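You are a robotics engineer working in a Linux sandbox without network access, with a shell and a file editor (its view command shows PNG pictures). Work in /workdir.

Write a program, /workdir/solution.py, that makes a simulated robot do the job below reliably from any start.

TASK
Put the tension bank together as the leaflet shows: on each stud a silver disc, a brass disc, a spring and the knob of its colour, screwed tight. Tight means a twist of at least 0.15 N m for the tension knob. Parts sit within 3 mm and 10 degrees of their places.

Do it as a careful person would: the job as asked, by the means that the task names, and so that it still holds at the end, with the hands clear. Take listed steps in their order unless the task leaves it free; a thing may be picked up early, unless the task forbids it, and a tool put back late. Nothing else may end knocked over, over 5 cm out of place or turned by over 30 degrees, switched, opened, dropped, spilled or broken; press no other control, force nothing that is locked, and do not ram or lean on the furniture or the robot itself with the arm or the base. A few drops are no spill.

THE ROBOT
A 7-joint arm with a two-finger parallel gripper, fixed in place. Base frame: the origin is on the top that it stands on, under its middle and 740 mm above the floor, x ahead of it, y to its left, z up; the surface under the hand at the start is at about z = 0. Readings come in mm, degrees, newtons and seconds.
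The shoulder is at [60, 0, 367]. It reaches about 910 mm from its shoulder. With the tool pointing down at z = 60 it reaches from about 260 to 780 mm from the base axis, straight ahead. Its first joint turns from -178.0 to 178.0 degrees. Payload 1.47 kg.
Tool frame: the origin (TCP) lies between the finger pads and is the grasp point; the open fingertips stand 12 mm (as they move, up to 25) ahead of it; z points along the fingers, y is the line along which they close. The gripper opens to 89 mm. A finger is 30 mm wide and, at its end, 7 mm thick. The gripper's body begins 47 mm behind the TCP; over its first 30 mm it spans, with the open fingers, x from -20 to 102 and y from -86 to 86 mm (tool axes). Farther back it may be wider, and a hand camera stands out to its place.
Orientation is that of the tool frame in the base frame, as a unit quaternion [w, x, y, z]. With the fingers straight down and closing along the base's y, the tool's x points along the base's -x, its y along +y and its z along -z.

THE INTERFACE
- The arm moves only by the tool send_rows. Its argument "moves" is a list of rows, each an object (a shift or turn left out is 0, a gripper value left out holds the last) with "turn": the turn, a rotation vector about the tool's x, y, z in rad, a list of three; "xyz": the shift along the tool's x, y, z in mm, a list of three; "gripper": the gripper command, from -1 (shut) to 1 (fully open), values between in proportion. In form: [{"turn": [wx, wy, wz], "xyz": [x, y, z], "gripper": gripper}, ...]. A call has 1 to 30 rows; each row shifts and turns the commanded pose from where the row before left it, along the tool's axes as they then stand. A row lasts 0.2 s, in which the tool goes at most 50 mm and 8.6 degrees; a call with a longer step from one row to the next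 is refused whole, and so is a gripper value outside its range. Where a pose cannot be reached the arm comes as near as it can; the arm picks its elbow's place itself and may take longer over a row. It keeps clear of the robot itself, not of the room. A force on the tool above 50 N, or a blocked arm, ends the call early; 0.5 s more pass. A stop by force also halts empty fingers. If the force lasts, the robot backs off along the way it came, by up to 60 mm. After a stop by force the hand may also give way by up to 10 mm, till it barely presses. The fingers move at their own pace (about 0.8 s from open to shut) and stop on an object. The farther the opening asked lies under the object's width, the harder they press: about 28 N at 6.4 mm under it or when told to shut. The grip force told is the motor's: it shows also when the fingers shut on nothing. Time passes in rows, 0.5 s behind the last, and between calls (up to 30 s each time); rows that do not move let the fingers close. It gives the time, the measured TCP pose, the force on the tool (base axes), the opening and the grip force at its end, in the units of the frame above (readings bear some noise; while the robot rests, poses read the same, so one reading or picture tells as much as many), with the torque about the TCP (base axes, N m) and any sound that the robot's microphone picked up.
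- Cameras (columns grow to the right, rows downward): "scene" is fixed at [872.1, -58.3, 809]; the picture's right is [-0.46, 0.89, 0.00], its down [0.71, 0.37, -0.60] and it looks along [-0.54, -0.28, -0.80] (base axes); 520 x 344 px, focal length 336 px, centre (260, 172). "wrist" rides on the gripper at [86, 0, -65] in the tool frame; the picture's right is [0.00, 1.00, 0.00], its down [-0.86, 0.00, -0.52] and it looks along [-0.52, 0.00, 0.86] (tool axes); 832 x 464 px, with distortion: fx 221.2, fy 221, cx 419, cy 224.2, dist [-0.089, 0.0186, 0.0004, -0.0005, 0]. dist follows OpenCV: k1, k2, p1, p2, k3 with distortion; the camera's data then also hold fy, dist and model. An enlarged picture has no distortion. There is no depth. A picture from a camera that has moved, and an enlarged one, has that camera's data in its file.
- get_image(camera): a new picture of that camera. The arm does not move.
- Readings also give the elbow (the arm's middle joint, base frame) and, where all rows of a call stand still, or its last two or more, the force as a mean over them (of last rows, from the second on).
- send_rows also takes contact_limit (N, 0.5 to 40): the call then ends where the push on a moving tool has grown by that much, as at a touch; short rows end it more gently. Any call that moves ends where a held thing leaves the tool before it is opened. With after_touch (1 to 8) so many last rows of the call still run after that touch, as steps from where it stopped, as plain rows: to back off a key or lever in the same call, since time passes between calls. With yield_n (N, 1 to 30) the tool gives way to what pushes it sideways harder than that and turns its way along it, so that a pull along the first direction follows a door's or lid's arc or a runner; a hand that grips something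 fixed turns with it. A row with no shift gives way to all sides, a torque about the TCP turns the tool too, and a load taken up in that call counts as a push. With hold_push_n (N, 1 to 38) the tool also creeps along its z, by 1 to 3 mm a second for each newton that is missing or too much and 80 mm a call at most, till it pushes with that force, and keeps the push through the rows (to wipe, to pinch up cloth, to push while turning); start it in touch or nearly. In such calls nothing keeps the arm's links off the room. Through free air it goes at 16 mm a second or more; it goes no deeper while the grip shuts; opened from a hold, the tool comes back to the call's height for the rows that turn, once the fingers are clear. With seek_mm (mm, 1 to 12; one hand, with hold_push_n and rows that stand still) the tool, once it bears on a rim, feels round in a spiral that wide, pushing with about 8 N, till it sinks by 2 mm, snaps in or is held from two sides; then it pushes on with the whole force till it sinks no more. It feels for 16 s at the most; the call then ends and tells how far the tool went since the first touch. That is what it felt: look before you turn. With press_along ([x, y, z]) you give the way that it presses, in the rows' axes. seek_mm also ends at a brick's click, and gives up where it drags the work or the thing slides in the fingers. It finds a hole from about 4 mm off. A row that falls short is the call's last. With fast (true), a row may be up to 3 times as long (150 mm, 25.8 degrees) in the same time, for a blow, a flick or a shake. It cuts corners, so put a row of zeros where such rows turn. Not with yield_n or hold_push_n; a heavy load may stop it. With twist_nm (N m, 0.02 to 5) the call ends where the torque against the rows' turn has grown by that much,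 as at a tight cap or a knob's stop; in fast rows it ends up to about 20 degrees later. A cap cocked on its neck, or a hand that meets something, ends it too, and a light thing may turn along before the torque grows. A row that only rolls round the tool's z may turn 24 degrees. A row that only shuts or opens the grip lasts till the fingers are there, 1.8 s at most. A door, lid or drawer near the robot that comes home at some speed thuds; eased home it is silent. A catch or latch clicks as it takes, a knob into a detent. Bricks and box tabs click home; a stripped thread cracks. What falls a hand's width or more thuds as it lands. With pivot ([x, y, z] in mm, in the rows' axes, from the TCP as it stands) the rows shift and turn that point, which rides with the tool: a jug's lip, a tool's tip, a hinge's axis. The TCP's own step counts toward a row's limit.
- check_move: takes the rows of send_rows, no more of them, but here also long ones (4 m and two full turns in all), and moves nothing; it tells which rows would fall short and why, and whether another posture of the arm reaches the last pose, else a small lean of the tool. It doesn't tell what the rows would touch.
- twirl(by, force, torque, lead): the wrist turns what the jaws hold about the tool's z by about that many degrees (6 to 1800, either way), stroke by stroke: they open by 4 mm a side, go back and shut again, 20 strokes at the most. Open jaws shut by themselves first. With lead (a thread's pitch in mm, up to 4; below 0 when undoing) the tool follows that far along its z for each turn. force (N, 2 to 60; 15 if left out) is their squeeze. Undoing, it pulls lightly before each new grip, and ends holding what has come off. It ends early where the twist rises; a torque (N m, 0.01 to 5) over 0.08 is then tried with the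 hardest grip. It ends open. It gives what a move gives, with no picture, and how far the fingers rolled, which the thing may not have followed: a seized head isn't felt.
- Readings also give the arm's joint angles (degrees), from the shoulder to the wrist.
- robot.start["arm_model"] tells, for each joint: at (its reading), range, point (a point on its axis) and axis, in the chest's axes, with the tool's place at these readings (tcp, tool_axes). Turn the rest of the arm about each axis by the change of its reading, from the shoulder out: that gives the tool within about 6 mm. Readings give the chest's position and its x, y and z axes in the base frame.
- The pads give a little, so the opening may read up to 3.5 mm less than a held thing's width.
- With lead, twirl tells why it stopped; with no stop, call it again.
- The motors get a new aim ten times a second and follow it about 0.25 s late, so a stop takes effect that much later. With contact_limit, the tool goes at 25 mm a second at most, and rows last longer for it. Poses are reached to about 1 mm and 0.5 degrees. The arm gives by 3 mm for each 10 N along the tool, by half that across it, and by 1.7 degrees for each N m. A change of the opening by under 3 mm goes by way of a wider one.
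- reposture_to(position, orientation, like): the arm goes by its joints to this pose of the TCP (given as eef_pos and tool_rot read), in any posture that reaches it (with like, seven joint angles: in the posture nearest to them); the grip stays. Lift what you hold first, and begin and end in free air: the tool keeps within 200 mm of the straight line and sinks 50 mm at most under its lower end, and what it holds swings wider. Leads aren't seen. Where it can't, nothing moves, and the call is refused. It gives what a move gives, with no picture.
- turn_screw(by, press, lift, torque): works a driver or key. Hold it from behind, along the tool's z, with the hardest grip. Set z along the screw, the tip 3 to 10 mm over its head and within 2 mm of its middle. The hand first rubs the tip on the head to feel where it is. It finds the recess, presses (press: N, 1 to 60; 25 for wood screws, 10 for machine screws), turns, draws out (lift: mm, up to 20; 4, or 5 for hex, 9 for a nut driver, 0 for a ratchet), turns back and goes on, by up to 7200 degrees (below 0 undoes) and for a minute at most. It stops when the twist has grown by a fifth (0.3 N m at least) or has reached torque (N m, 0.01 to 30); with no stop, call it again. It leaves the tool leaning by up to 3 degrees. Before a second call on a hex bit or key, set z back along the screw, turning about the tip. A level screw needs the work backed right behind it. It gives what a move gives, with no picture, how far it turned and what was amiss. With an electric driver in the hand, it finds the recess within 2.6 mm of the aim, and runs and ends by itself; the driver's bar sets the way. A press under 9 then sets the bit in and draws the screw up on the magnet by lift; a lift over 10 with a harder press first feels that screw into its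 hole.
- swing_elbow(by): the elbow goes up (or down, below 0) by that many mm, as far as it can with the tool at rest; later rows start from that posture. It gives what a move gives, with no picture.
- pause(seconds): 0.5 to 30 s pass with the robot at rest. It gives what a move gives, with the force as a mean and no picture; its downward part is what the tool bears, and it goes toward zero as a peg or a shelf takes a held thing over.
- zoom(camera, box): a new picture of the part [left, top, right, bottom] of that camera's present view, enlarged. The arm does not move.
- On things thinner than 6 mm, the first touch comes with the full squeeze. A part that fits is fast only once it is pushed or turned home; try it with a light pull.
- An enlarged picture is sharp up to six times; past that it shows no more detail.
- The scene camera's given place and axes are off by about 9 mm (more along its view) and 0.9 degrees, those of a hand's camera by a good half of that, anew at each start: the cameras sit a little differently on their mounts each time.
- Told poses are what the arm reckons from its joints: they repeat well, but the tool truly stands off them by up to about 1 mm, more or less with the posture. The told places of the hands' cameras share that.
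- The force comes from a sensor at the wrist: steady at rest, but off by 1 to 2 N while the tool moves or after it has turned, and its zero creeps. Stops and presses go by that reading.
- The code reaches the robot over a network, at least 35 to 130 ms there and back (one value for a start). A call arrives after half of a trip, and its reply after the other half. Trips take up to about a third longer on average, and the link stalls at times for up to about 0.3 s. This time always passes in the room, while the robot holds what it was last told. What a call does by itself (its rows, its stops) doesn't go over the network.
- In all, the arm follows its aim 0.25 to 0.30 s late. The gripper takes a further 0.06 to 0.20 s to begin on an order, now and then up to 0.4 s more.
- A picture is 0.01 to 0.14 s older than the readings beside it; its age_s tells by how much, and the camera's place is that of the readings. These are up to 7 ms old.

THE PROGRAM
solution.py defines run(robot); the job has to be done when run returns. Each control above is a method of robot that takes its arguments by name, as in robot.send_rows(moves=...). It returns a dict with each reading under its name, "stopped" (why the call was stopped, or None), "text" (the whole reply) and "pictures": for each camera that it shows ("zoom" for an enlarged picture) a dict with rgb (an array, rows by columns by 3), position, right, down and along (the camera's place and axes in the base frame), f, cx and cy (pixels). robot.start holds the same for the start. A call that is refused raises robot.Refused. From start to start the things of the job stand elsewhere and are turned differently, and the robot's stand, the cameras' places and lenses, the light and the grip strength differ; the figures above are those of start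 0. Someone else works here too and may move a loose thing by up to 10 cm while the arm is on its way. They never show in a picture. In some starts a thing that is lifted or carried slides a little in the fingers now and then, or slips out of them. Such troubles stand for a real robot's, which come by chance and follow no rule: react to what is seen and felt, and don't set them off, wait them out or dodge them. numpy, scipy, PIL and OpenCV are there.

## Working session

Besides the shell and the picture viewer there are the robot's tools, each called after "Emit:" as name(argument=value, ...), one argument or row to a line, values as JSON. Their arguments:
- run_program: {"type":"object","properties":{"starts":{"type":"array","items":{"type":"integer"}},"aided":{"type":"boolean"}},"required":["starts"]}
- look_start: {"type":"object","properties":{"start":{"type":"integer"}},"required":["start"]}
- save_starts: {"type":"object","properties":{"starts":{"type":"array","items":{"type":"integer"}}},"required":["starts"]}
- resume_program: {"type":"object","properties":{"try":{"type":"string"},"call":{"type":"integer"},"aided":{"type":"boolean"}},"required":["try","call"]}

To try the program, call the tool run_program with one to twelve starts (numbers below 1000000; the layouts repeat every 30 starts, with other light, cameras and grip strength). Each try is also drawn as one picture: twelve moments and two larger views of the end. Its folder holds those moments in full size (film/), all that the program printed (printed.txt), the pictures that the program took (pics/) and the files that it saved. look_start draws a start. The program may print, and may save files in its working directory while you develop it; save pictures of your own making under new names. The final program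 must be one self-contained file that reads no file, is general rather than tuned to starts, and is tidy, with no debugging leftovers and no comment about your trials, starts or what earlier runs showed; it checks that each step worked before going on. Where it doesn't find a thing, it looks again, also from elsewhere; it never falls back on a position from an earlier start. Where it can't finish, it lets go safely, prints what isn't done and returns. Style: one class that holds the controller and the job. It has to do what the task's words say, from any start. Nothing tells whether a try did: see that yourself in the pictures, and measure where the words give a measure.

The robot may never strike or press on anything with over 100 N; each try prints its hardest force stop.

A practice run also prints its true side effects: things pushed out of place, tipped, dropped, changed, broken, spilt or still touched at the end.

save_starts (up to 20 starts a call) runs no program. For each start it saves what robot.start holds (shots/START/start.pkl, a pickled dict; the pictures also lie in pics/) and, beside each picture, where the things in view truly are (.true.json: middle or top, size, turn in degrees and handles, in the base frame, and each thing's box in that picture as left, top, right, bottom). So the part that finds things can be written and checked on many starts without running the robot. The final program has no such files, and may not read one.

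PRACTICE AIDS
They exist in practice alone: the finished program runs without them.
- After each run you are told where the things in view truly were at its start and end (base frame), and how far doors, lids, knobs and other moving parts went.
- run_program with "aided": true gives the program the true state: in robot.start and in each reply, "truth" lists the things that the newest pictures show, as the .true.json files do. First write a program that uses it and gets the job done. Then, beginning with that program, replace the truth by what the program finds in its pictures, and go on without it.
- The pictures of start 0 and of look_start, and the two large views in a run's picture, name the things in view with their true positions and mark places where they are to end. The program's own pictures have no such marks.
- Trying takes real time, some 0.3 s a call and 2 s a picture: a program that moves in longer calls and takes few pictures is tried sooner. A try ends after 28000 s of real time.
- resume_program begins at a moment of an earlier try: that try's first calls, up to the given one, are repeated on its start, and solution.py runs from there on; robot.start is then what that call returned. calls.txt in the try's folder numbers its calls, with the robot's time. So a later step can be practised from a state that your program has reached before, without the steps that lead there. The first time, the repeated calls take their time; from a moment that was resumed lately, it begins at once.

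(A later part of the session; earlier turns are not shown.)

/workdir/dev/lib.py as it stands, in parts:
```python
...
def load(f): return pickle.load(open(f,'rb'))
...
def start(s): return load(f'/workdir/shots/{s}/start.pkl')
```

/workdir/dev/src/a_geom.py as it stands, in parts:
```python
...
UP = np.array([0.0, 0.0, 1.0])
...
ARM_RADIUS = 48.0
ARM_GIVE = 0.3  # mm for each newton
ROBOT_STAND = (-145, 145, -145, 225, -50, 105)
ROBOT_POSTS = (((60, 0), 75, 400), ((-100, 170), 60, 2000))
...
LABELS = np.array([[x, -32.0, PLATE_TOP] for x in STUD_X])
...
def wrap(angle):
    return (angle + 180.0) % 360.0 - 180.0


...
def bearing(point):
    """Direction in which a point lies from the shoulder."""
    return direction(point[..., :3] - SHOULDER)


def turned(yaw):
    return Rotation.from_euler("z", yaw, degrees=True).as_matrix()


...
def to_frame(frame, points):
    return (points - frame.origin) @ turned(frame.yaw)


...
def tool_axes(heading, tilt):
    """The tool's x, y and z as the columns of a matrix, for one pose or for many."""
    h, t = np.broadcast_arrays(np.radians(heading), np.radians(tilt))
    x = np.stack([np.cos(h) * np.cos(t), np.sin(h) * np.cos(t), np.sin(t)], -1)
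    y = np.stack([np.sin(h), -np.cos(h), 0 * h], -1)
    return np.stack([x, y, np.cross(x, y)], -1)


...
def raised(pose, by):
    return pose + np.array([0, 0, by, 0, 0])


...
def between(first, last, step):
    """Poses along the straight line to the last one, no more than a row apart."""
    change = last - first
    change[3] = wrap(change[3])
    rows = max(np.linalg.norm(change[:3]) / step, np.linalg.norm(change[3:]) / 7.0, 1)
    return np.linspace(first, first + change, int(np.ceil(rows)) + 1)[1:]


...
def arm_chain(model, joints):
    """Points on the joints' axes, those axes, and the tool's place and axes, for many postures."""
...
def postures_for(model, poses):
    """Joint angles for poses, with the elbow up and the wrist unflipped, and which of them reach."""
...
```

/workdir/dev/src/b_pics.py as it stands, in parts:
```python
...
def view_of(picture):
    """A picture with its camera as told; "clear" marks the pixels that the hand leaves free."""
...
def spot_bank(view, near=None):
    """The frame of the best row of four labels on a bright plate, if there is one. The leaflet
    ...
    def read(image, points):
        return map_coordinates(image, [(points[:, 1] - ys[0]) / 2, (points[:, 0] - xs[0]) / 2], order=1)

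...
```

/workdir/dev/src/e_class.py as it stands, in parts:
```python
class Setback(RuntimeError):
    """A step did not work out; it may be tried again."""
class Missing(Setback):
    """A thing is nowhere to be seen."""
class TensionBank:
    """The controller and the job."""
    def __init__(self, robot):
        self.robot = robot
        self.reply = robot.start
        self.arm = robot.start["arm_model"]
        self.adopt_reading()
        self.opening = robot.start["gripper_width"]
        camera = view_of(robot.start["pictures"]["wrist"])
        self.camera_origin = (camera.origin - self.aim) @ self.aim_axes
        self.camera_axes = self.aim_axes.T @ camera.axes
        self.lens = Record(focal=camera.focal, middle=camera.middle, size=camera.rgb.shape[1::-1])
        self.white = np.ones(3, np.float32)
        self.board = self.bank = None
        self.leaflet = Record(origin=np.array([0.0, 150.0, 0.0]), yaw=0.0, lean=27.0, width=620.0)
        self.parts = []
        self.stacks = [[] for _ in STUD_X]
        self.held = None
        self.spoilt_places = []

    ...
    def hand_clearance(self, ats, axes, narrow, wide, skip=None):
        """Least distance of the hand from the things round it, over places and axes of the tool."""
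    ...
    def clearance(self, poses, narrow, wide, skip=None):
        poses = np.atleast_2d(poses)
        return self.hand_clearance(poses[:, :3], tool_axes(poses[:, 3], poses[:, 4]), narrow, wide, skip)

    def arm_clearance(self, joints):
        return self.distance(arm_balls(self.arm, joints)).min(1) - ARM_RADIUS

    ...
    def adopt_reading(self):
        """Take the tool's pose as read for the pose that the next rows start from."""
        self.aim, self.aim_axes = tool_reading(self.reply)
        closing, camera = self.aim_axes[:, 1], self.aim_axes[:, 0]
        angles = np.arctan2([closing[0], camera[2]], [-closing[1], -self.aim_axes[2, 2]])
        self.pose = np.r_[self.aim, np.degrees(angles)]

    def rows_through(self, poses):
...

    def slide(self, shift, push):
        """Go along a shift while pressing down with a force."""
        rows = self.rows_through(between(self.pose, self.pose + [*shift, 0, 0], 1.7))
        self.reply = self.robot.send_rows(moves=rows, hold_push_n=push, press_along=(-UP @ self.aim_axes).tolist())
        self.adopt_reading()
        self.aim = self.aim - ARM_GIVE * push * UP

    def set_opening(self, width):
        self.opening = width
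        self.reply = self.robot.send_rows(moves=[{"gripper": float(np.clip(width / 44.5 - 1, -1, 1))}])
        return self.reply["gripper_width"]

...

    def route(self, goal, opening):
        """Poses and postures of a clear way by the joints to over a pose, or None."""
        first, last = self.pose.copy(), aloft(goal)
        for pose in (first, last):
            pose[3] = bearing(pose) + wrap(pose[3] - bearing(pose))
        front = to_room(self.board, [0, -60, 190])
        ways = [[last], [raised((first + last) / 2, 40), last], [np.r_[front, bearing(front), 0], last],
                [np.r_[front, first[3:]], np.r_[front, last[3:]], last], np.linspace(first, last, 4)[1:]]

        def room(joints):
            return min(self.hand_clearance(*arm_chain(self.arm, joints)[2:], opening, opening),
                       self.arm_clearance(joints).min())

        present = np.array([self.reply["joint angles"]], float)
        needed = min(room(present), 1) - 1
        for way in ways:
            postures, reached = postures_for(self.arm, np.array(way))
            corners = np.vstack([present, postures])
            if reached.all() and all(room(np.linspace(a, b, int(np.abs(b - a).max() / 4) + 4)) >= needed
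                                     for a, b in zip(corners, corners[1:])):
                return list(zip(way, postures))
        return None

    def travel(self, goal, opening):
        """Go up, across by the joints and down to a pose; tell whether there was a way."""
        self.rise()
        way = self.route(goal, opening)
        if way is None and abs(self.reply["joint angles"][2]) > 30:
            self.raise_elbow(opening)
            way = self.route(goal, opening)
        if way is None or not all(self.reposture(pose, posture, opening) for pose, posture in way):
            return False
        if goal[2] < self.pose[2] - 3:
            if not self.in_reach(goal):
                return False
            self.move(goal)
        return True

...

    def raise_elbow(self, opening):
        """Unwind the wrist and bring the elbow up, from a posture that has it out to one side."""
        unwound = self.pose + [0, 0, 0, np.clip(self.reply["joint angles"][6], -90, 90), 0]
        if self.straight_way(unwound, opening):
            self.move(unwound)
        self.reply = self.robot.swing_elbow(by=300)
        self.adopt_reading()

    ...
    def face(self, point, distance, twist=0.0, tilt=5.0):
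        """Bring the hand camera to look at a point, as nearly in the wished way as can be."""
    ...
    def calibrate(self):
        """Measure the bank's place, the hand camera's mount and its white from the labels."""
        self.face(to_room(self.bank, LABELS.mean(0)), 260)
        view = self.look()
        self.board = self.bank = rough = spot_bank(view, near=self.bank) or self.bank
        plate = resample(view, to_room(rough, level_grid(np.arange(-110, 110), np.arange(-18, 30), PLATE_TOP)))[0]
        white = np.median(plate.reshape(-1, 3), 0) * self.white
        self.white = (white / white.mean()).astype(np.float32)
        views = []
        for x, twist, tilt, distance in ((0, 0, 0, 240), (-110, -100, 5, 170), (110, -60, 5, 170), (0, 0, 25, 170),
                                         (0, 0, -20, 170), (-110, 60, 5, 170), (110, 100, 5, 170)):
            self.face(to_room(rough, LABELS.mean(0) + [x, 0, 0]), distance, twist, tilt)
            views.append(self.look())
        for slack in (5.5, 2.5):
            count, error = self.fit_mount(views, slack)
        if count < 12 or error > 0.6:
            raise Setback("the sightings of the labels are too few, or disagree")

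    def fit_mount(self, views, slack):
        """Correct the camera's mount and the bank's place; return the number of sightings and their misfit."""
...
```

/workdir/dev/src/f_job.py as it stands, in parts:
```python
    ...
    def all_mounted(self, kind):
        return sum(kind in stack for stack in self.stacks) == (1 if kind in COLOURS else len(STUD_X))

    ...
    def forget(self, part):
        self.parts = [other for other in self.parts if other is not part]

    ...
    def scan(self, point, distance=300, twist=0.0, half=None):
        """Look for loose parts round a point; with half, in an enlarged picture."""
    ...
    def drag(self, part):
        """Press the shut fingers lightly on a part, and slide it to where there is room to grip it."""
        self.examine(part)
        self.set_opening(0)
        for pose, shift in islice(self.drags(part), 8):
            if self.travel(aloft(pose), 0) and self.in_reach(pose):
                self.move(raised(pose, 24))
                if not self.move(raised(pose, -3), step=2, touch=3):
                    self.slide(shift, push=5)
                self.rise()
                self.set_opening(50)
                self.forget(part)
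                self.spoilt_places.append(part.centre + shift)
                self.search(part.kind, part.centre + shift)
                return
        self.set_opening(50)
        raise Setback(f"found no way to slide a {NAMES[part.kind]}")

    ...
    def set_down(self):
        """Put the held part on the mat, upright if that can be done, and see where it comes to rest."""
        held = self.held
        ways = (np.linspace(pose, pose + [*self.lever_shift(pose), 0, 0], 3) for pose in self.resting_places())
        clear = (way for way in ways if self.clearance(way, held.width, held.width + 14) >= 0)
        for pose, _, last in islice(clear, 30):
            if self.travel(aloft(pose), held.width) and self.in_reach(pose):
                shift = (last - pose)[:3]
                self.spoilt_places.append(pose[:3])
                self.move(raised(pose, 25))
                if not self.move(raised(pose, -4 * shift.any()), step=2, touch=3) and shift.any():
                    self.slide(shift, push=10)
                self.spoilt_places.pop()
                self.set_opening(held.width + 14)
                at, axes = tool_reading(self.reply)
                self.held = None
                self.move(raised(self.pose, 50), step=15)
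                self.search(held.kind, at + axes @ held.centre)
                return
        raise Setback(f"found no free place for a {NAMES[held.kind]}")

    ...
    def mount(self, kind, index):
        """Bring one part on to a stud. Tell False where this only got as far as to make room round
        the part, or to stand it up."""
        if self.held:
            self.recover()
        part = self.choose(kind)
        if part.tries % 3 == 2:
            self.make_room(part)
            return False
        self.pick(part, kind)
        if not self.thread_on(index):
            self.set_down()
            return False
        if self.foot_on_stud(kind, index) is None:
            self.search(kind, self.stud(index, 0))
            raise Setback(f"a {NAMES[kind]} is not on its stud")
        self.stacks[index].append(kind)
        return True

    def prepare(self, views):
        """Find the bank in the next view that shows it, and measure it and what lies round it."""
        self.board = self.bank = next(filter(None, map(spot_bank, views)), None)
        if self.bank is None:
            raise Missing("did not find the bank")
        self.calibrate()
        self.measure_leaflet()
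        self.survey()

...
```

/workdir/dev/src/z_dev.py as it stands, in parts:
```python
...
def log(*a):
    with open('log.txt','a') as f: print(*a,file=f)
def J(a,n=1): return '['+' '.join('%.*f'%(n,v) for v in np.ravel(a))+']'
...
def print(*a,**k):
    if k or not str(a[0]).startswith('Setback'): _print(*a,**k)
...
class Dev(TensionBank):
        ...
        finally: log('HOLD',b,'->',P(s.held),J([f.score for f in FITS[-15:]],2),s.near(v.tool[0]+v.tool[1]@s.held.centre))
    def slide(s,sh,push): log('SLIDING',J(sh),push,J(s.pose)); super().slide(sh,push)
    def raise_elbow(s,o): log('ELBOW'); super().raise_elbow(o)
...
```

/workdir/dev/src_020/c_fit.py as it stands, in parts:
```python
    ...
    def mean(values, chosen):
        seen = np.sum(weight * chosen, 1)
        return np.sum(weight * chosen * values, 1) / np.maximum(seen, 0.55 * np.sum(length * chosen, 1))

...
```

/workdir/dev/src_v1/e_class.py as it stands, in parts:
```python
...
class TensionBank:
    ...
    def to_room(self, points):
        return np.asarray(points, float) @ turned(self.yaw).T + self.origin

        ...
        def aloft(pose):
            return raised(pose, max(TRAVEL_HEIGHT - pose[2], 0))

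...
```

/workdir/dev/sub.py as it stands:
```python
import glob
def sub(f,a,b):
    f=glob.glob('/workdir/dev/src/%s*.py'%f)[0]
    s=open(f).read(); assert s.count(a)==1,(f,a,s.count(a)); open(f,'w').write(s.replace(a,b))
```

View /workdir/dev/m.png

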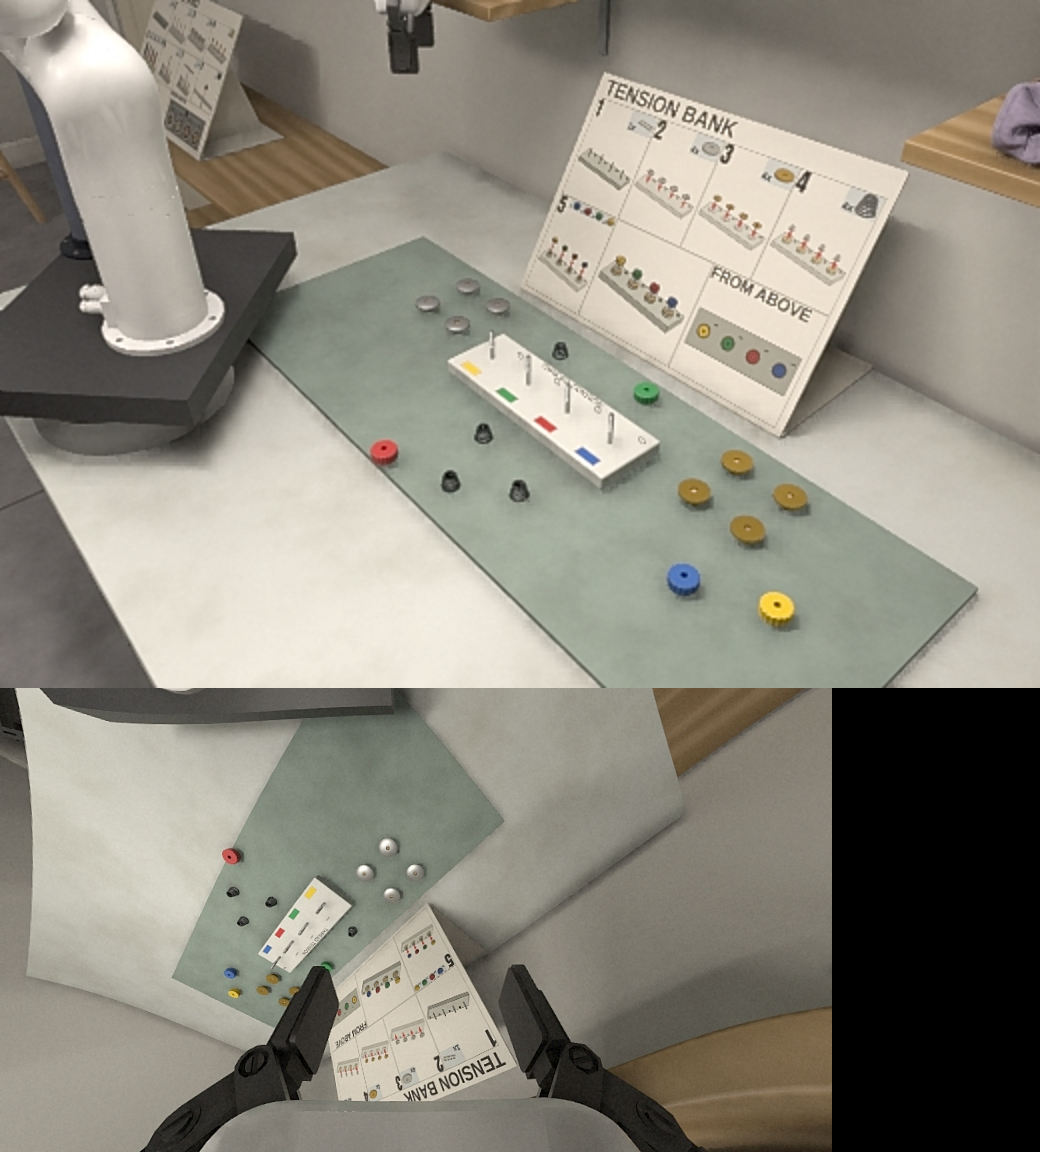

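```bash
cd /workdir; export OMP_NUM_THREADS=1; python3 - <<'EOF'
exec(open('/workdir/dev/sub.py').read())
s=open('dev/src/e_class.py').read()
a=s.index('    def route(self'); b=s.index('    def travel(self')
s=s[:a]+'''    def route(self, goal, opening):
        """Poses and postures of a way by the joints to over a pose: the first that gives things
        a wide berth, else the roomiest; None if none is clear."""
        first, last = self.pose.copy(), aloft(goal)
        for pose in (first, last):
            pose[3] = bearing(pose) + wrap(pose[3] - bearing(pose))
        front = to_room(self.board, [0, -60, 190])
        back = first[:3] + turned(self.board.yaw) @ [0, -70, 0]
        ways = [[last], [raised((first + last) / 2, 40), last], [np.r_[front, bearing(front), 0], last],
                [np.r_[front, first[3:]], np.r_[front, last[3:]], last], np.linspace(first, last, 4)[1:],
                [np.r_[back, first[3:]], np.r_[front, first[3:]], last]]

        def room(joints):
            return min(self.hand_clearance(*arm_chain(self.arm, joints)[2:], opening, opening),
                       self.arm_clearance(joints).min())

        present = np.array([self.reply["joint angles"]], float)
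        best, most = None, min(room(present), 1) - 1
        for way in ways:
            postures, reached = postures_for(self.arm, np.array(way))
            if reached.all():
                least = min(room(np.linspace(a, b, int(np.abs(b - a).max() / 4) + 4))
                            for a, b in zip(np.vstack([present, postures]), postures))
                if least >= most:
                    best, most = list(zip(way, postures)), least + 1
                if most > min(room(present), room(postures[-1:]), self.berth):
                    break
        return best

'''+s[b:]
open('dev/src/e_class.py','w').write(s)
sub('e_class','''        self.board = self.bank = None
''','''        self.board = self.bank = None
        self.berth = 45.0  # wide, until the place of the bank and so of the furniture is measured
''')
sub('e_class','''            raise Setback("the sightings of the labels are too few, or disagree")
''','''            raise Setback("the sightings of the labels are too few, or disagree")
        self.berth = 15.0
''')
EOF
cat > dev/t_start.py <<'EOF'
exec(open('dev/dl.py').read())
import os,sys,json
ss=sorted(int(x) for x in os.listdir('shots'))[int(sys.argv[1])::2]
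def truebank(s):
    for n in ('scene','wrist'):
        t=json.load(open('shots/%d/pics/000_%s.true.json'%(s,n)))
        t=t if isinstance(t,list) else t.get('things',t)
        for u in t:
            if u['name']=='tension bank': return Record(origin=np.array(u['centre'])*[1,1,0],yaw=u.get('turn',u.get('yaw')))
for s in ss:
    st=lib.start(s); C=TensionBank(Record(start=st))
    C.bank=C.board=rough=spot_bank(view_of(st['pictures']['wrist'])) or spot_bank(view_of(st['pictures']['scene']))
    res=[]
    def travel(goal,op):
        w=C.route(goal,op); res.append(w); return w is not None
    C.travel=travel
    try: C.face(to_room(C.bank,LABELS.mean(0)),260)
    except Setback as e: print(s,'FAIL'); continue
    T=truebank(s); C.bank=C.board=T or rough
    Q=np.vstack([st['joint angles'],[q for _,q in res[-1]]]); qs=np.vstack([np.linspace(a,b,30) for a,b in zip(Q,Q[1:])])
    h=lambda q:min(C.hand_clearance(*arm_chain(C.arm,q)[2:],89,89),999); a=lambda q:C.arm_clearance(q).min()
    if min(h(qs),a(qs))<30 or len(res)>1: print(s,'tries',len(res),'legs',len(res[-1]),'start hand %.0f arm %.0f'%(h(qs[:1]),a(qs[:1])),'way hand %.0f arm %.0f'%(h(qs),a(qs)),'rough err',T and (rough.origin-T.origin).round(),np.round(st['joint angles']))
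print('done',len(ss))
EOF
head -c 600 shots/121/pics/000_scene.true.json; echo; (python3 dev/t_start.py 0 > dev/o0.txt 2>&1 & python3 dev/t_start.py 1 > dev/o1.txt 2>&1; wait); cat dev/o0.txt dev/o1.txt
```

```text
{"time_s": 0.0, "things": [{"name": "lower tension disc", "centre": [403.0, 191.0, 19.0], "size": [32.0, 32.0, 5.0], "yaw": -45.0, "tilt": 0, "foot_top_z": [16.0, 21.0], "box": [243, 149, 255, 157]}, {"name": "upper tension disc", "centre": [679.0, -85.0, 19.0], "size": [32.0, 32.0, 5.0], "yaw": -45.0, "tilt": 0, "foot_top_z": [16.0, 21.0], "box": [360, 225, 377, 237]}, {"name": "cone spring", "centre": [462.0, -139.0, 16.0], "size": [22.0, 22.0, 16.0], "yaw": -3.0, "tilt": 0, "foot_top_z": [8.0, 24.0], "box": [254, 240, 265, 251]}, {"name": "lower tension disc", "centre": [357.0, 237.0, 19.0]
0 tries 1 legs 3 start hand -3 arm 9 way hand -3 arm 9 rough err None [-76.   0.   0. 114.   0.  65. 104.]
2 tries 1 legs 2 start hand 223 arm 113 way hand 197 arm 1 rough err None [-106.  -47.   65.  123.   42.   83.  124.]
10 tries 1 legs 3 start hand 11 arm 26 way hand 9 arm 22 rough err None [-48. -20.   7. 148.   3.  52. 136.]
14 tries 1 legs 2 start hand 31 arm 59 way hand 28 arm 59 rough err None [  71.  -32.  -42.  133.  -21.   73. -139.]
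26 tries 1 legs 1 start hand 100 arm 26 way hand 100 arm 26 rough err None [ 91. -11.   6. 138.   1.  52. -84.]
28 tries 1 legs 1 start hand 26 arm 0 way hand 15 arm 0 rough err None [ 97. -25.   7. 148.   3.  57. -79.]
106 FAIL
1002 tries 1 legs 1 start hand 21 arm 15 way hand 21 arm 15 rough err None [  92.  -29.  -69.  133.  -31.   62. -139.]
1006 tries 1 legs 2 start hand -8 arm 1 way hand -8 arm 1 rough err None [  42.   -9.   10.  125.    2.   64. -129.]
1012 tries 9 legs 2 start hand -0 arm 28 way hand -1 arm 28 rough err None [  41.  -24.    7.  136.    3.   68. -134.]
1022 tries 1 legs 3 start hand 11 arm 39 way hand 7 arm 39 rough err None [  46.  -24.    6.  136.    3.   68. -130.]
1030 FAIL
1032 tries 1 legs 1 start hand 20 arm 19 way hand 20 arm 19 rough err None [  89.  -43.  -62.  132.  -38.   76. -134.]
1034 tries 1 legs 3 start hand 8 arm 37 way hand 2 arm 37 rough err None [  47.  -24.    6.  135.    2.   69. -128.]
1042 tries 1 legs 1 start hand 12 arm 53 way hand 12 arm 53 rough err None [ 101.  -30.  -68.  125.  -29.   70. -133.]
1046 tries 1 legs 1 start hand -7 arm 4 way hand -7 arm 4 rough err None [  76.  -48.  -60.  134.  -41.   79. -144.]
1052 tries 1 legs 1 start hand 17 arm 60 way hand 17 arm 60 rough err None [  75.  -17.  -49.  133.  -15.   59. -145.]
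1054 tries 1 legs 3 start hand 12 arm 40 way hand 12 arm 40 rough err None [-74.  -0.   0. 121.   0.  59. 106.]
1056 tries 1 legs 1 start hand 2 arm 44 way hand 2 arm 44 rough err None [  73.  -23.  -45.  141.  -19.   57. -139.]
1060 tries 1 legs 1 start hand -21 arm 13 way hand -21 arm 13 rough err None [-51. -16.  20. 129.   6.  66. 146.]
1064 tries 1 legs 2 start hand -3 arm 27 way hand -3 arm 27 rough err None [  95.  -34.  -65.  128.  -32.   71. -134.]
1066 tries 1 legs 3 start hand 2 arm 43 way hand 2 arm 43 rough err None [  67.  -34.    6.  149.    3.   65. -110.]
1080 tries 1 legs 2 start hand 221 arm 108 way hand 194 arm 27 rough err None [-104.  -50.   67.  125.   45.   83.  125.]
1084 tries 1 legs 1 start hand 151 arm 13 way hand 136 arm 13 rough err None [-63. -25.   5. 147.   2.  58. 120.]
1090 tries 1 legs 2 start hand 20 arm -0 way hand 7 arm -0 rough err None [-61. -28.  25. 142.  12.  64. 135.]
done 66
3 tries 1 legs 2 start hand -11 arm 30 way hand -12 arm 30 rough err None [ 86. -15.   6. 131.   2.  64. -90.]
5 tries 1 legs 1 start hand -13 arm 10 way hand -13 arm 10 rough err None [ 77.  -4.   6. 134.   0.  50. -98.]
15 tries 1 legs 2 start hand 4 arm 45 way hand 4 arm 45 rough err None [ 78. -16.   7. 135.   2.  61. -96.]
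21 tries 1 legs 1 start hand -22 arm 12 way hand -22 arm 12 rough err None [  65.   -3.    6.  127.    0.   56. -110.]
29 tries 1 legs 2 start hand 11 arm 52 way hand 11 arm 52 rough err None [ 82. -13.   6. 140.   2.  52. -93.]
121 tries 1 legs 3 start hand 17 arm 45 way hand 13 arm 45 rough err None [  40.  -24.    4.  140.    2.   64. -137.]
1003 tries 1 legs 3 start hand 19 arm 21 way hand 19 arm 21 rough err None [ 91. -19.   6. 131.   2.  68. -84.]
1015 tries 1 legs 1 start hand -26 arm -34 way hand -33 arm -34 rough err None [  71.    3.    6.  113.   -0.   64. -102.]
1025 tries 1 legs 3 start hand 7 arm 29 way hand 7 arm 29 rough err None [  70.    4.    6.  122.   -0.   55. -104.]
1027 tries 1 legs 1 start hand 22 arm 63 way hand 22 arm 62 rough err None [-86. -17.   4. 139.   1.  57.  97.]
1031 tries 1 legs 2 start hand 25 arm 66 way hand 25 arm 66 rough err None [  73.  -15.    6.  140.    2.   56. -102.]
1045 tries 1 legs 2 start hand 12 arm 46 way hand 12 arm 46 rough err None [ 84. -18.   6. 135.   2.  63. -92.]
1051 FAIL
1057 tries 1 legs 1 start hand 8 arm 49 way hand 8 arm 49 rough err None [-88. -13.   5. 140.   2.  53.  96.]
1059 tries 1 legs 2 start hand 24 arm 21 way hand 24 arm 21 rough err None [ 92. -16.   6. 141.   2.  56. -84.]
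1067 tries 1 legs 1 start hand 20 arm 61 way hand 20 arm 61 rough err None [  71.  -16.    7.  137.    2.   59. -104.]
1071 tries 1 legs 2 start hand -1 arm 23 way hand -1 arm 23 rough err None [ 92. -10.   6. 138.   1.  53. -83.]
1075 tries 1 legs 2 start hand 24 arm 52 way hand 24 arm 52 rough err None [ 81. -20.   6. 132.   2.  68. -94.]
1079 tries 1 legs 1 start hand -11 arm 30 way hand -11 arm 30 rough err None [  72.  -11.    6.  128.    1.   62. -103.]
1083 tries 1 legs 3 start hand 0 arm 28 way hand 0 arm 28 rough err None [ 90. -14.   6. 132.   2.  62. -85.]
1085 tries 1 legs 2 start hand -4 arm 31 way hand -4 arm 31 rough err None [ 88. -16.   6. 130.   2.  66. -86.]
1087 tries 1 legs 1 start hand 189 arm 7 way hand 189 arm 7 rough err None [-48. -24.   5. 138.   2.  66. 136.]
1093 tries 1 legs 2 start hand 9 arm 48 way hand 9 arm 48 rough err None [ 84. -12.   6. 141.   2.  51. -91.]
1095 tries 1 legs 1 start hand 23 arm 64 way hand 23 arm 64 rough err None [  59.  -14.    6.  128.    2.   67. -116.]
done 66
```

```bash
cd /workdir; export OMP_NUM_THREADS=1; python3 - <<'EOF'
exec(open('/workdir/dev/sub.py').read())
sub('e_class','''        back = first[:3] + turned(self.board.yaw) @ [0, -70, 0]
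''','')
sub('e_class',''' np.linspace(first, last, 4)[1:],
                [np.r_[back, first[3:]], np.r_[front, first[3:]], last]]''',''' np.linspace(first, last, 4)[1:]]''')
sub('e_class','''    def raise_elbow(self''','''    def draw_back(self):
        """Come gently away from the wall and its shelves, till the hand has room to turn."""
        poses = self.pose + np.outer(np.arange(0, 201, 20), [*turned(self.board.yaw) @ [0, -1, 0], 0, 0])
        rooms = np.array([self.clearance(pose + np.outer([0, -45, 45], [0, 0, 0, 1, 0]), self.opening, self.opening)
                          for pose in poses])
        poses = poses[np.argsort(-np.minimum(rooms, self.berth), kind="stable")]
        self.move(next(filter(self.in_reach, poses), self.pose), step=5, touch=8)

    def raise_elbow(self''')
sub('f_job','''            raise Missing("did not find the bank")
''','''            raise Missing("did not find the bank")
        self.draw_back()
''')
# leftovers of a kind that is all mounted
sub('f_job','''        self.stacks[index].append(kind)
        return True
''','''        self.stacks[index].append(kind)
        for mistaken in [other for other in self.parts if self.all_mounted(other.kind)]:
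            self.forget(mistaken)
            self.scan(mistaken.centre, 220, twist=30)
        return True
''')
EOF
cat > dev/t_start.py <<'EOF'
exec(open('dev/dl.py').read())
import os,sys,json
ss=sorted(int(x) for x in os.listdir('shots'))[int(sys.argv[1])::2]
def follow(C,q,pose):
    q=np.array([q],float); W=tool_axes(*pose[3:])[None]
    for _ in range(40):
        points,axes,at,tool=arm_chain(C.arm,q)
        miss=np.hstack([(pose[None,:3]-at)/300,Rotation.from_matrix(W@tool.swapaxes(1,2)).as_rotvec()])[0]
        S=np.concatenate([np.cross(axes,at[:,None]-points)/300,axes],-1)[0]
        st=np.linalg.solve(S@S.T+1e-4*np.eye(7),S@miss); q+=np.degrees(st)/max(np.abs(st).max()/.05,1)
    return q[0]
for s in ss:
    st=lib.start(s); C=TensionBank(Record(start=st))
    C.bank=C.board=rough=spot_bank(view_of(st['pictures']['wrist'])) or spot_bank(view_of(st['pictures']['scene']))
    res=[]; p0=C.pose.copy()
    def move(goal,**k): C.reply=dict(C.reply,**{'joint angles':follow(C,C.reply['joint angles'],goal)}); C.pose=goal
    C.move=move; C.in_reach=lambda p:True; C.draw_back()
    def travel(goal,op):
        w=C.route(goal,op); res.append(w); return w is not None
    C.travel=travel
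    try: C.face(to_room(C.bank,LABELS.mean(0)),260)
    except Setback as e: print(s,'FAIL'); continue
    Q=np.vstack([C.reply['joint angles'],[q for _,q in res[-1]]]); qs=np.vstack([np.linspace(a,b,30) for a,b in zip(Q,Q[1:])])
    h=lambda q:min(C.hand_clearance(*arm_chain(C.arm,q)[2:],89,89),999); a=lambda q:C.arm_clearance(q).min()
    back=np.linalg.norm(C.pose-p0)
    if min(h(qs),a(qs))<35 or len(res)>1 or back>120: print(s,'back %.0f'%back,'tries',len(res),'legs',len(res[-1]),'start hand %.0f arm %.0f'%(h(qs[:1]),a(qs[:1])),'way hand %.0f arm %.0f'%(h(qs),a(qs)),np.round(C.reply['joint angles']),to_frame(C.board,C.pose[:3]).round())
print('done',len(ss))
EOF
(python3 dev/t_start.py 0 > dev/o0.txt 2>&1 & python3 dev/t_start.py 1 > dev/o1.txt 2>&1; wait); cat dev/o0.txt dev/o1.txt
```

```text
2 back 0 tries 1 legs 2 start hand 223 arm 113 way hand 197 arm 1 [-106.  -47.   65.  123.   42.   83.  124.] [  67. -118.  352.]
10 back 60 tries 1 legs 1 start hand 72 arm -37 way hand 52 arm -37 [-47. -34.   6. 158.   4.  56. 136.] [278.  -8. 264.]
26 back 0 tries 1 legs 1 start hand 100 arm 26 way hand 100 arm 26 [ 91. -11.   6. 138.   1.  52. -84.] [ -46. -322.  270.]
28 back 0 tries 1 legs 1 start hand 25 arm -0 way hand 15 arm -0 [ 97. -25.   7. 148.   3.  57. -79.] [-410.  -10.  286.]
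106 FAIL
1030 FAIL
1054 back 120 tries 1 legs 1 start hand 90 arm 32 way hand 89 arm 32 [-72. -22.   3. 143.   1.  60. 111.] [152. -11. 304.]
1060 back 80 tries 1 legs 1 start hand 57 arm -30 way hand 48 arm -30 [-47. -32.  19. 142.  10.  69. 145.] [206.   7. 346.]
1062 back 0 tries 1 legs 1 start hand 118 arm 34 way hand 118 arm 34 [ 88. -13.   6. 132.   2.  61. -87.] [-146. -310.  320.]
1080 back 0 tries 1 legs 2 start hand 221 arm 108 way hand 194 arm 27 [-104.  -50.   67.  125.   45.   83.  125.] [ -94. -213.  338.]
1084 back 0 tries 1 legs 1 start hand 151 arm 13 way hand 136 arm 13 [-63. -25.   5. 147.   3.  58. 121.] [117. -63. 291.]
1090 back 40 tries 1 legs 2 start hand 60 arm -36 way hand 40 arm -36 [-59. -37.  23. 148.  15.  67. 134.] [246.   4. 321.]
done 66
1003 back 20 tries 1 legs 2 start hand 39 arm 19 way hand 36 arm 19 [ 92. -23.   6. 135.   3.  68. -84.] [-431.   12.  355.]
1015 back 140 tries 1 legs 1 start hand 53 arm 92 way hand 53 arm 92 [  69.  -23.    3.  140.    1.   64. -109.] [-221.   -2.  327.]
1025 back 120 tries 1 legs 1 start hand 77 arm 94 way hand 77 arm 91 [  68.  -18.    3.  145.    1.   54. -110.] [-162.   -4.  275.]
1051 FAIL
1059 back 20 tries 1 legs 2 start hand 44 arm 20 way hand 42 arm 20 [ 92. -20.   6. 144.   3.  56. -84.] [-378.    7.  286.]
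1071 back 40 tries 1 legs 2 start hand 39 arm 18 way hand 36 arm 18 [ 92. -18.   6. 145.   2.  53. -83.] [-436.   12.  272.]
1083 back 40 tries 1 legs 2 start hand 40 arm 25 way hand 35 arm 25 [ 90. -22.   6. 140.   3.  63. -85.] [-479.   11.  324.]
1085 back 40 tries 1 legs 1 start hand 36 arm 27 way hand 27 arm 27 [ 89. -24.   6. 137.   3.  67. -86.] [-304.   15.  347.]
1087 back 0 tries 1 legs 1 start hand 189 arm 7 way hand 189 arm 7 [-47. -24.   5. 138.   2.  66. 136.] [  33. -107.  339.]
done 66
```

```bash
cd /workdir; export OMP_NUM_THREADS=1; python3 - <<'EOF'
exec(open('/workdir/dev/sub.py').read())
sub('e_class','''        rooms = np.array([self.clearance(pose + np.outer([0, -45, 45], [0, 0, 0, 1, 0]), self.opening, self.opening)
                          for pose in poses])
        poses = poses[np.argsort(-np.minimum(rooms, self.berth), kind="stable")]
''','''        swings = np.outer([0, -45, 45], [0, 0, 0, 1, 0])
        hand = [min(self.clearance(pose + swings, self.opening, self.opening), self.berth) for pose in poses]
        arm = self.arm_clearance(postures_for(self.arm, poses)[0])
        poses = poses[np.argsort(-np.minimum(hand, arm + 30), kind="stable")]
''')
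EOF
(python3 dev/t_start.py 0 > dev/o0.txt 2>&1 & python3 dev/t_start.py 1 > dev/o1.txt 2>&1; wait); cat dev/o0.txt dev/o1.txt; python3 dev/lg.py 028_start106 'hindered' 0 2>/dev/null | head -0; cat dev/lg.py; grep -n -B7 "SETBACK.*hindered" runs/028_start106/log.txt runs/028_start90/log.txt | cut -c1-330;  grep -n -B7 "SETBACK.*left the tool" runs/028_start68/log.txt | cut -c1-330
```

```text
2 back 0 tries 1 legs 2 start hand 223 arm 113 way hand 197 arm 1 [-106.  -47.   65.  123.   42.   83.  124.] [  67. -118.  352.]
10 back 20 tries 1 legs 1 start hand 32 arm 6 way hand 19 arm 6 [-48. -24.   7. 151.   3.  53. 136.] [278.  32. 264.]
26 back 0 tries 1 legs 1 start hand 100 arm 26 way hand 100 arm 26 [ 91. -11.   6. 138.   1.  52. -84.] [ -46. -322.  270.]
28 back 0 tries 1 legs 1 start hand 25 arm -0 way hand 15 arm -0 [ 97. -25.   7. 148.   3.  57. -79.] [-410.  -10.  286.]
106 FAIL
1030 FAIL
1054 back 120 tries 1 legs 1 start hand 90 arm 32 way hand 89 arm 32 [-72. -22.   3. 143.   1.  60. 111.] [152. -11. 304.]
1060 back 180 tries 1 legs 1 start hand 46 arm -85 way hand 46 arm -85 [-41. -55.  18. 153.  15.  80. 147.] [206. -93. 346.]
1062 back 0 tries 1 legs 1 start hand 118 arm 34 way hand 118 arm 34 [ 88. -13.   6. 132.   2.  61. -87.] [-146. -310.  320.]
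1080 back 0 tries 1 legs 2 start hand 221 arm 108 way hand 194 arm 27 [-104.  -50.   67.  125.   45.   83.  125.] [ -94. -213.  338.]
1084 back 0 tries 1 legs 1 start hand 151 arm 13 way hand 136 arm 13 [-63. -25.   5. 147.   3.  58. 121.] [117. -63. 291.]
1090 back 20 tries 1 legs 2 start hand 40 arm -18 way hand 24 arm -18 [-60. -32.  24. 145.  14.  66. 135.] [246.  24. 321.]
done 66
1003 back 20 tries 1 legs 2 start hand 39 arm 19 way hand 36 arm 19 [ 92. -23.   6. 135.   3.  68. -84.] [-431.   12.  355.]
1015 back 140 tries 1 legs 1 start hand 53 arm 92 way hand 53 arm 92 [  69.  -23.    3.  140.    1.   64. -109.] [-221.   -2.  327.]
1025 back 120 tries 1 legs 1 start hand 77 arm 94 way hand 77 arm 91 [  68.  -18.    3.  145.    1.   54. -110.] [-162.   -4.  275.]
1051 FAIL
1059 back 20 tries 1 legs 2 start hand 44 arm 20 way hand 42 arm 20 [ 92. -20.   6. 144.   3.  56. -84.] [-378.    7.  286.]
1071 back 40 tries 1 legs 2 start hand 39 arm 18 way hand 36 arm 18 [ 92. -18.   6. 145.   2.  53. -83.] [-436.   12.  272.]
1083 back 40 tries 1 legs 2 start hand 40 arm 25 way hand 35 arm 25 [ 90. -22.   6. 140.   3.  63. -85.] [-479.   11.  324.]
1085 back 40 tries 1 legs 1 start hand 36 arm 27 way hand 27 arm 27 [ 89. -24.   6. 137.   3.  67. -86.] [-304.   15.  347.]
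1087 back 180 tries 1 legs 1 start hand 79 arm -59 way hand 79 arm -59 [-36. -45.  19. 150.  14.  74. 154.] [  33. -287.  339.]
done 66
import sys,re
f='/workdir/runs/%s/log.txt'%sys.argv[1]
a=sys.argv[2]; n=int(sys.argv[3]); calls=len(sys.argv)>4
L=open(f).read().split('\n'); 
k=int(a.split('@')[1]) if '@' in a else 1; a=a.split('@')[0]
i=[j for j,l in enumerate(L) if re.search(a,l)][k-1]
out=[l for l in L[i:] if calls or not l.startswith('  #')][:n]
for l in out: print(l.replace('<run_path>.Setback: ','')[:int(sys.argv[4]) if calls else 170])
runs/028_start106/log.txt-109-  #82 reposture_to t134 r4.8 [623.1 83.1 120.0] q [8 46 0 135 1 -58 -0] w31.5 F [-1.1 -1.9 3.2] 
runs/028_start106/log.txt-110-  #84 send_rows t136 r1.9 [622.8 83.6 66.7] q [8 57 0 128 -1 -63 -0] w31.5 F [-1.0 -1.9 3.6] 
runs/028_start106/log.txt-111-  #85 send_rows t140 r6.4 [623.9 83.4 39.9] q [8 62 0 124 -1 -65 -0] w31.5 F [0.5 0.0 0.5] stopped in row 16: the force on the tool changed by as much as was asked
runs/028_start106/log.txt-112-SLIDING [-25.1 -3.7 0.0] 10 [623.9 83.4 39.9 8.8 58.0]
runs/028_start106/log.txt-113-  #86 send_rows t144 r15.2 [606.6 80.6 33.4] q [8 65 0 126 -1 -70 -0] w30.8 F [8.4 1.2 10.5] 
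runs/028_start106/log.txt-114-  #87 send_rows t145 r6.4 [606.2 80.6 33.3] q [8 65 0 126 -1 -70 -0] w45.2 F [0.2 0.0 -0.2] 
runs/028_start106/log.txt-115-  #88 send_rows t147 r1.5 [601.0 79.8 78.4] q [8 54 0 134 -0 -66 -1] w45.2 F [0.3 0.0 -0.2] 
runs/028_start106/log.txt:116:SETBACK <run_path>.Setback: a move ended early (it was hindered)
--
runs/028_start90/log.txt-481-  #393 reposture_to t595 r4.5 [551.3 -180.6 119.6] q [-20 47 -0 142 0 -69 0] w31.6 F [1.1 -0.4 -0.3] 
runs/028_start90/log.txt-482-  #395 send_rows t596 r1.8 [551.8 -180.6 68.7] q [-20 58 -0 135 0 -74 1] w31.6 F [0.6 -0.3 -0.4] 
runs/028_start90/log.txt-483-  #396 send_rows t600 r6.5 [551.9 -181.4 42.3] q [-20 64 -0 131 -0 -75 1] w31.6 F [0.1 0.3 0.0] stopped in row 15: the force on the tool changed by as much as was asked
runs/028_start90/log.txt-484-SLIDING [-20.7 7.6 0.0] 10 [551.9 -181.4 42.3 -20.3 60.2]
runs/028_start90/log.txt-485-  #397 send_rows t603 r16.5 [534.3 -175.7 39.4] q [-20 66 -0 133 1 -80 0] w30.8 F [1.5 -1.5 10.6] 
runs/028_start90/log.txt-486-  #398 send_rows t605 r5.7 [534.1 -175.7 39.5] q [-20 66 -0 133 1 -80 0] w46.0 F [0.2 -0.1 0.1] 
runs/028_start90/log.txt-487-  #399 send_rows t606 r1.6 [531.9 -174.2 86.5] q [-20 55 -1 141 -0 -76 1] w46.0 F [0.1 -0.2 0.3] 
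runs/028_start90/log.txt:488:SETBACK <run_path>.Setback: a move ended early (it was hindered)
664-  #568 send_rows t838 r5.4 [516.7 329.2 58.7] q [33 51 2 86 3 58 12] w32.0 F [0.3 0.1 0.1] 
665-  #569 send_rows t840 r4.0 [516.7 329.2 58.8] q [33 50 2 86 3 58 12] w23.1 F [0.4 0.0 0.3] 
666-  #570 send_rows t841 r3.4 [516.4 329.4 66.4] q [33 50 2 86 2 58 12] w23.1 F [0.1 0.0 0.0] 
667-SETDOWN spring [-4.7 -0.0 24.6] ax[0.77 -0.63 0.01] s0.00
668-  #571 send_rows t842 r2.0 [516.4 329.6 120.0] q [33 44 2 87 2 64 12] w23.1 F [0.3 0.2 0.2] 
669-  #572 reposture_to t844 r3.8 [575.0 253.5 160.2] q [37 24 -11 129 -4 -0 14] w23.1 F [0.2 0.2 -0.2] 
670-  #573 reposture_to t847 r6.1 [634.1 178.4 120.0] q [17 59 0 123 0 -73 -0] w0.0 F [0.3 0.2 0.0] heard: thud | stopped: the held thing left the tool
671:SETBACK <run_path>.Setback: a move ended early (the held thing left the tool; the commanded pose is now the measured one)
```

```bash
cd /workdir; export OMP_NUM_THREADS=1; python3 - <<'EOF'
exec(open('/workdir/dev/sub.py').read())
sub('e_class','''        hand = [min(self.clearance(pose + swings, self.opening, self.opening), self.berth) for pose in poses]
        arm = self.arm_clearance(postures_for(self.arm, poses)[0])
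''','''        hand = [min(self.clearance(pose + swings, self.opening, self.opening), self.berth) for pose in poses]
        hand = hand[:np.argmax(hand) + 1]
        unturned = np.column_stack([poses[:, :3], bearing(poses), poses[:, 4]])[:len(hand)]
        arm = self.arm_clearance(postures_for(self.arm, unturned)[0])
''')
s=open('dev/src/e_class.py').read()
a=s.index('    def slide(self'); b=s.index('    def set_opening(self')
s=s[:a]+'''    def slide(self, shift, push, opening):
        """Go along a shift while pressing down with a force; then set the opening and lift off."""
        down = -UP @ self.aim_axes
        rows = self.rows_through(between(self.pose, self.pose + [*shift, 0, 0], 1.7))
        self.robot.send_rows(moves=rows, hold_push_n=push, press_along=down.tolist())
        self.set_opening(opening)
        self.reply = self.robot.send_rows(moves=[{"xyz": (-6 * down).tolist()}] * 5 + [{}])
        self.adopt_reading()

'''+s[b:]
open('dev/src/e_class.py','w').write(s)
sub('a_geom','ARM_GIVE = 0.3  # mm for each newton\n','')
sub('f_job','self.slide(shift, push=5)','self.slide(shift, push=5, opening=0)')
sub('f_job','self.slide(shift, push=10)','self.slide(shift, push=10, opening=held.width + 14)')
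sub('z_dev',"def slide(s,sh,push): log('SLIDING',J(sh),push,J(s.pose)); super().slide(sh,push)","def slide(s,sh,push,opening): log('SLIDING',J(sh),push,J(s.pose)); super().slide(sh,push,opening)")
EOF
for s in 71:silver\ 3 132:silver\ 2; do n=${s%%:*}; echo == $n; python3 dev/lg.py 028_start$n "MOUNT ${s##*:}" 44 | grep -v "^MOUNT\|SHIFT" | cut -c1-175; done
```

```text
== 71
 pic 44 examine [422 334 107 43 5]
 pic 45 examine [476 363 127 103 -20]
 pic 46 examine [445 384 127 -17 -20]
 pic 47 examine [381 295 108 43 35]
A silver [471.3 384.9 21.3] ax[0.04 -0.78 -0.62] s0.49 TRUE lower tension disc d[-0.3 1.1 -0.3] tilt 126
SETBACK found no way to take a silver disc
 pic 48 examine [427 192 102 28 5]
A silver [481.2 231.5 10.5] ax[0.00 0.00 1.00] s0.40 TRUE tension knob d[0.8 0.5 5.5] tilt 0
GRASP silver [481.2 231.5 10.5] ax[-0.00 -0.00 -1.00] s0.40 [488.2 235.3 34.1 28.8 0.0] 50 True TRUE tension knob d[0.8 0.5 5.5] tilt 0
 pic 49 pick [488 235 72 29 0]
SETBACK a silver disc has moved
 pic 50 examine [427 336 112 43 5]
 pic 51 examine [481 365 132 103 -20]
 pic 52 examine [450 386 132 -17 -20]
 pic 53 examine [385 298 113 43 35]
A silver [471.4 384.9 21.3] ax[0.03 -0.78 -0.63] s0.49 TRUE lower tension disc d[-0.4 1.1 -0.3] tilt 126
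SETBACK found no way to take a silver disc
 pic 54 examine [451 330 108 41 5]
 pic 55 examine [507 357 127 101 -20]
 pic 56 examine [475 380 126 -20 -20]
 pic 57 examine [408 294 108 41 35]
 pic 58 scan [447 327 198 41 10]
SETBACK a spring is not where it was
 pic 59 examine [426 195 102 29 5]
A silver [480.8 231.3 16.3] ax[0.13 -0.18 0.98] s0.40 TRUE tension knob d[1.2 0.7 -0.3] tilt 0
GRASP silver [480.8 231.3 16.3] ax[-0.13 0.18 -0.98] s0.40 [485.9 224.9 34.8 -51.2 0.0] 50 True TRUE tension knob d[1.2 0.7 -0.3] tilt 0
 pic 60 pick [486 225 73 -51 0]
GRASP silver [480.8 231.5 15.5] ax[-0.09 0.22 -0.97] s0.40 [485.9 225.1 34.0 -51.2 0.0] 50 False TRUE tension knob d[1.2 0.5 0.5] tilt 0
SETBACK the fingers did not close across a silver disc
 pic 61 examine [427 336 112 43 5]
 pic 62 examine [481 366 131 103 -20]
A silver [471.2 385.1 21.3] ax[0.03 -0.78 -0.63] s0.49 TRUE lower tension disc d[-0.2 0.9 -0.3] tilt 126
GRASP silver [471.2 385.1 21.3] ax[0.03 -0.78 -0.63] s0.49 [471.4 392.0 41.8 -91.9 -15.0] 50 True TRUE lower tension disc d[-0.2 0.9 -0.3] tilt 126
 pic 63 pick [471 392 80 -92 -15]
GRASP silver [471.2 384.9 20.9] ax[-0.05 -0.70 -0.71] s0.49 [471.4 389.5 43.9 -91.9 -25.0] 50 True TRUE lower tension disc d[-0.2 1.1 0.1] tilt 126
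 pic 64 pick [471 390 82 -92 -25]
SETBACK a silver disc has moved
== 132
 pic 24 examine [384 400 115 51 5]
A silver [420.2 449.6 18.5] ax[0.00 0.00 1.00] s0.61 TRUE lower tension disc d[-0.2 0.4 0.5] tilt 0
GRASP silver [420.2 449.6 18.5] ax[0.00 0.00 1.00] s0.61 [419.2 448.4 35.0 51.4 5.0] 50 True TRUE lower tension disc d[-0.2 0.4 0.5] tilt 0
 pic 25 pick [419 448 73 51 5]
GRASP silver [419.6 449.4 18.5] ax[0.00 0.00 1.00] s0.61 [418.7 448.2 35.0 51.4 5.0] 50 False TRUE lower tension disc d[0.4 0.6 0.5] tilt 0
CHAOS drop silver
SETBACK chaos
SEARCH silver [353 264 120]
 pic 26 scan [306 216 204 42 10]
FOUND 1 silver [354.4 450.2 18.5] ax[-0.00 0.00 1.00] s0.56 ; silver [348.4 258.7 36.3] ax[-0.26 -0.26 0.93] s0.60
 pic 27 examine [305 214 133 42 5]
 pic 28 examine [356 244 150 102 -20]
A silver [348.7 258.6 36.3] ax[-0.23 -0.22 0.95] s0.60 TRUE lower tension disc d[0.3 -0.6 -1.3] tilt 19
GRASP silver [348.7 258.6 36.3] ax[0.23 0.22 -0.95] s0.60 [343.8 244.2 58.6 -108.1 -5.0] 42 True TRUE lower tension disc d[0.3 -0.6 -1.3] tilt 19
 pic 29 pick [344 244 97 -108 -5]
GRASP silver [348.5 258.6 35.5] ax[0.25 0.31 -0.92] s0.60 [345.5 250.0 56.8 -108.1 -10.0] 42 True TRUE lower tension disc d[0.5 -0.6 -0.5] tilt 19
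 pic 30 pick [346 250 95 -108 -10]
GRASP silver [348.4 258.7 35.7] ax[0.22 0.31 -0.92] s0.60 [346.2 249.7 57.9 -103.1 -10.0] 42 True TRUE lower tension disc d[0.6 -0.7 -0.7] tilt 19
 pic 31 pick [346 250 96 -103 -10]
SETBACK a silver disc has moved
 pic 32 examine [305 215 132 42 5]
 pic 33 examine [356 245 149 102 -20]
A silver [348.5 258.6 36.3] ax[-0.22 -0.22 0.95] s0.60 TRUE lower tension disc d[0.5 -0.6 -1.3] tilt 19
GRASP silver [348.5 258.6 36.3] ax[0.22 0.22 -0.95] s0.60 [346.4 252.6 60.0 -108.1 -15.0] 42 True TRUE lower tension disc d[0.5 -0.6 -1.3] tilt 19
 pic 34 pick [346 253 98 -108 -15]
GRASP silver [348.3 258.8 35.7] ax[0.24 0.31 -0.92] s0.60 [343.5 244.6 55.9 -108.1 -10.0] 42 True TRUE lower tension disc d[0.7 -0.8 -0.7] tilt 19
 pic 35 pick [344 245 94 -108 -10]
SETBACK a silver disc has moved
DRAG silver [348.3 258.8 35.7] ax[0.24 0.31 -0.92] s0.60
 pic 36 examine [305 214 132 42 5]
 pic 37 examine [355 244 149 102 -20]
A silver [348.5 258.4 36.3] ax[-0.23 -0.22 0.95] s0.60 TRUE lower tension disc d[0.5 -0.4 -1.3] tilt 19
SLIDE [348.5 258.4 66.0 -48.2 -0.0] [-47.0 -17.1 0.0] to [301.6 241.3 36.3]
SEARCH silver [302 241 36]
 pic 38 scan [257 191 204 45 10]
FOUND 1 silver [354.4 450.2 18.5] ax[-0.00 0.00 1.00] s0.56 ; silver [348.7 258.8 30.5] ax[0.00 0.00 1.00] s0.60
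 pic 39 examine [305 215 127 42 5]
 pic 40 examine [356 245 144 102 -20]
A silver [348.5 258.5 36.3] ax[-0.23 -0.22 0.95] s0.60 TRUE lower tension disc d[0.5 -0.5 -1.3] tilt 19
```

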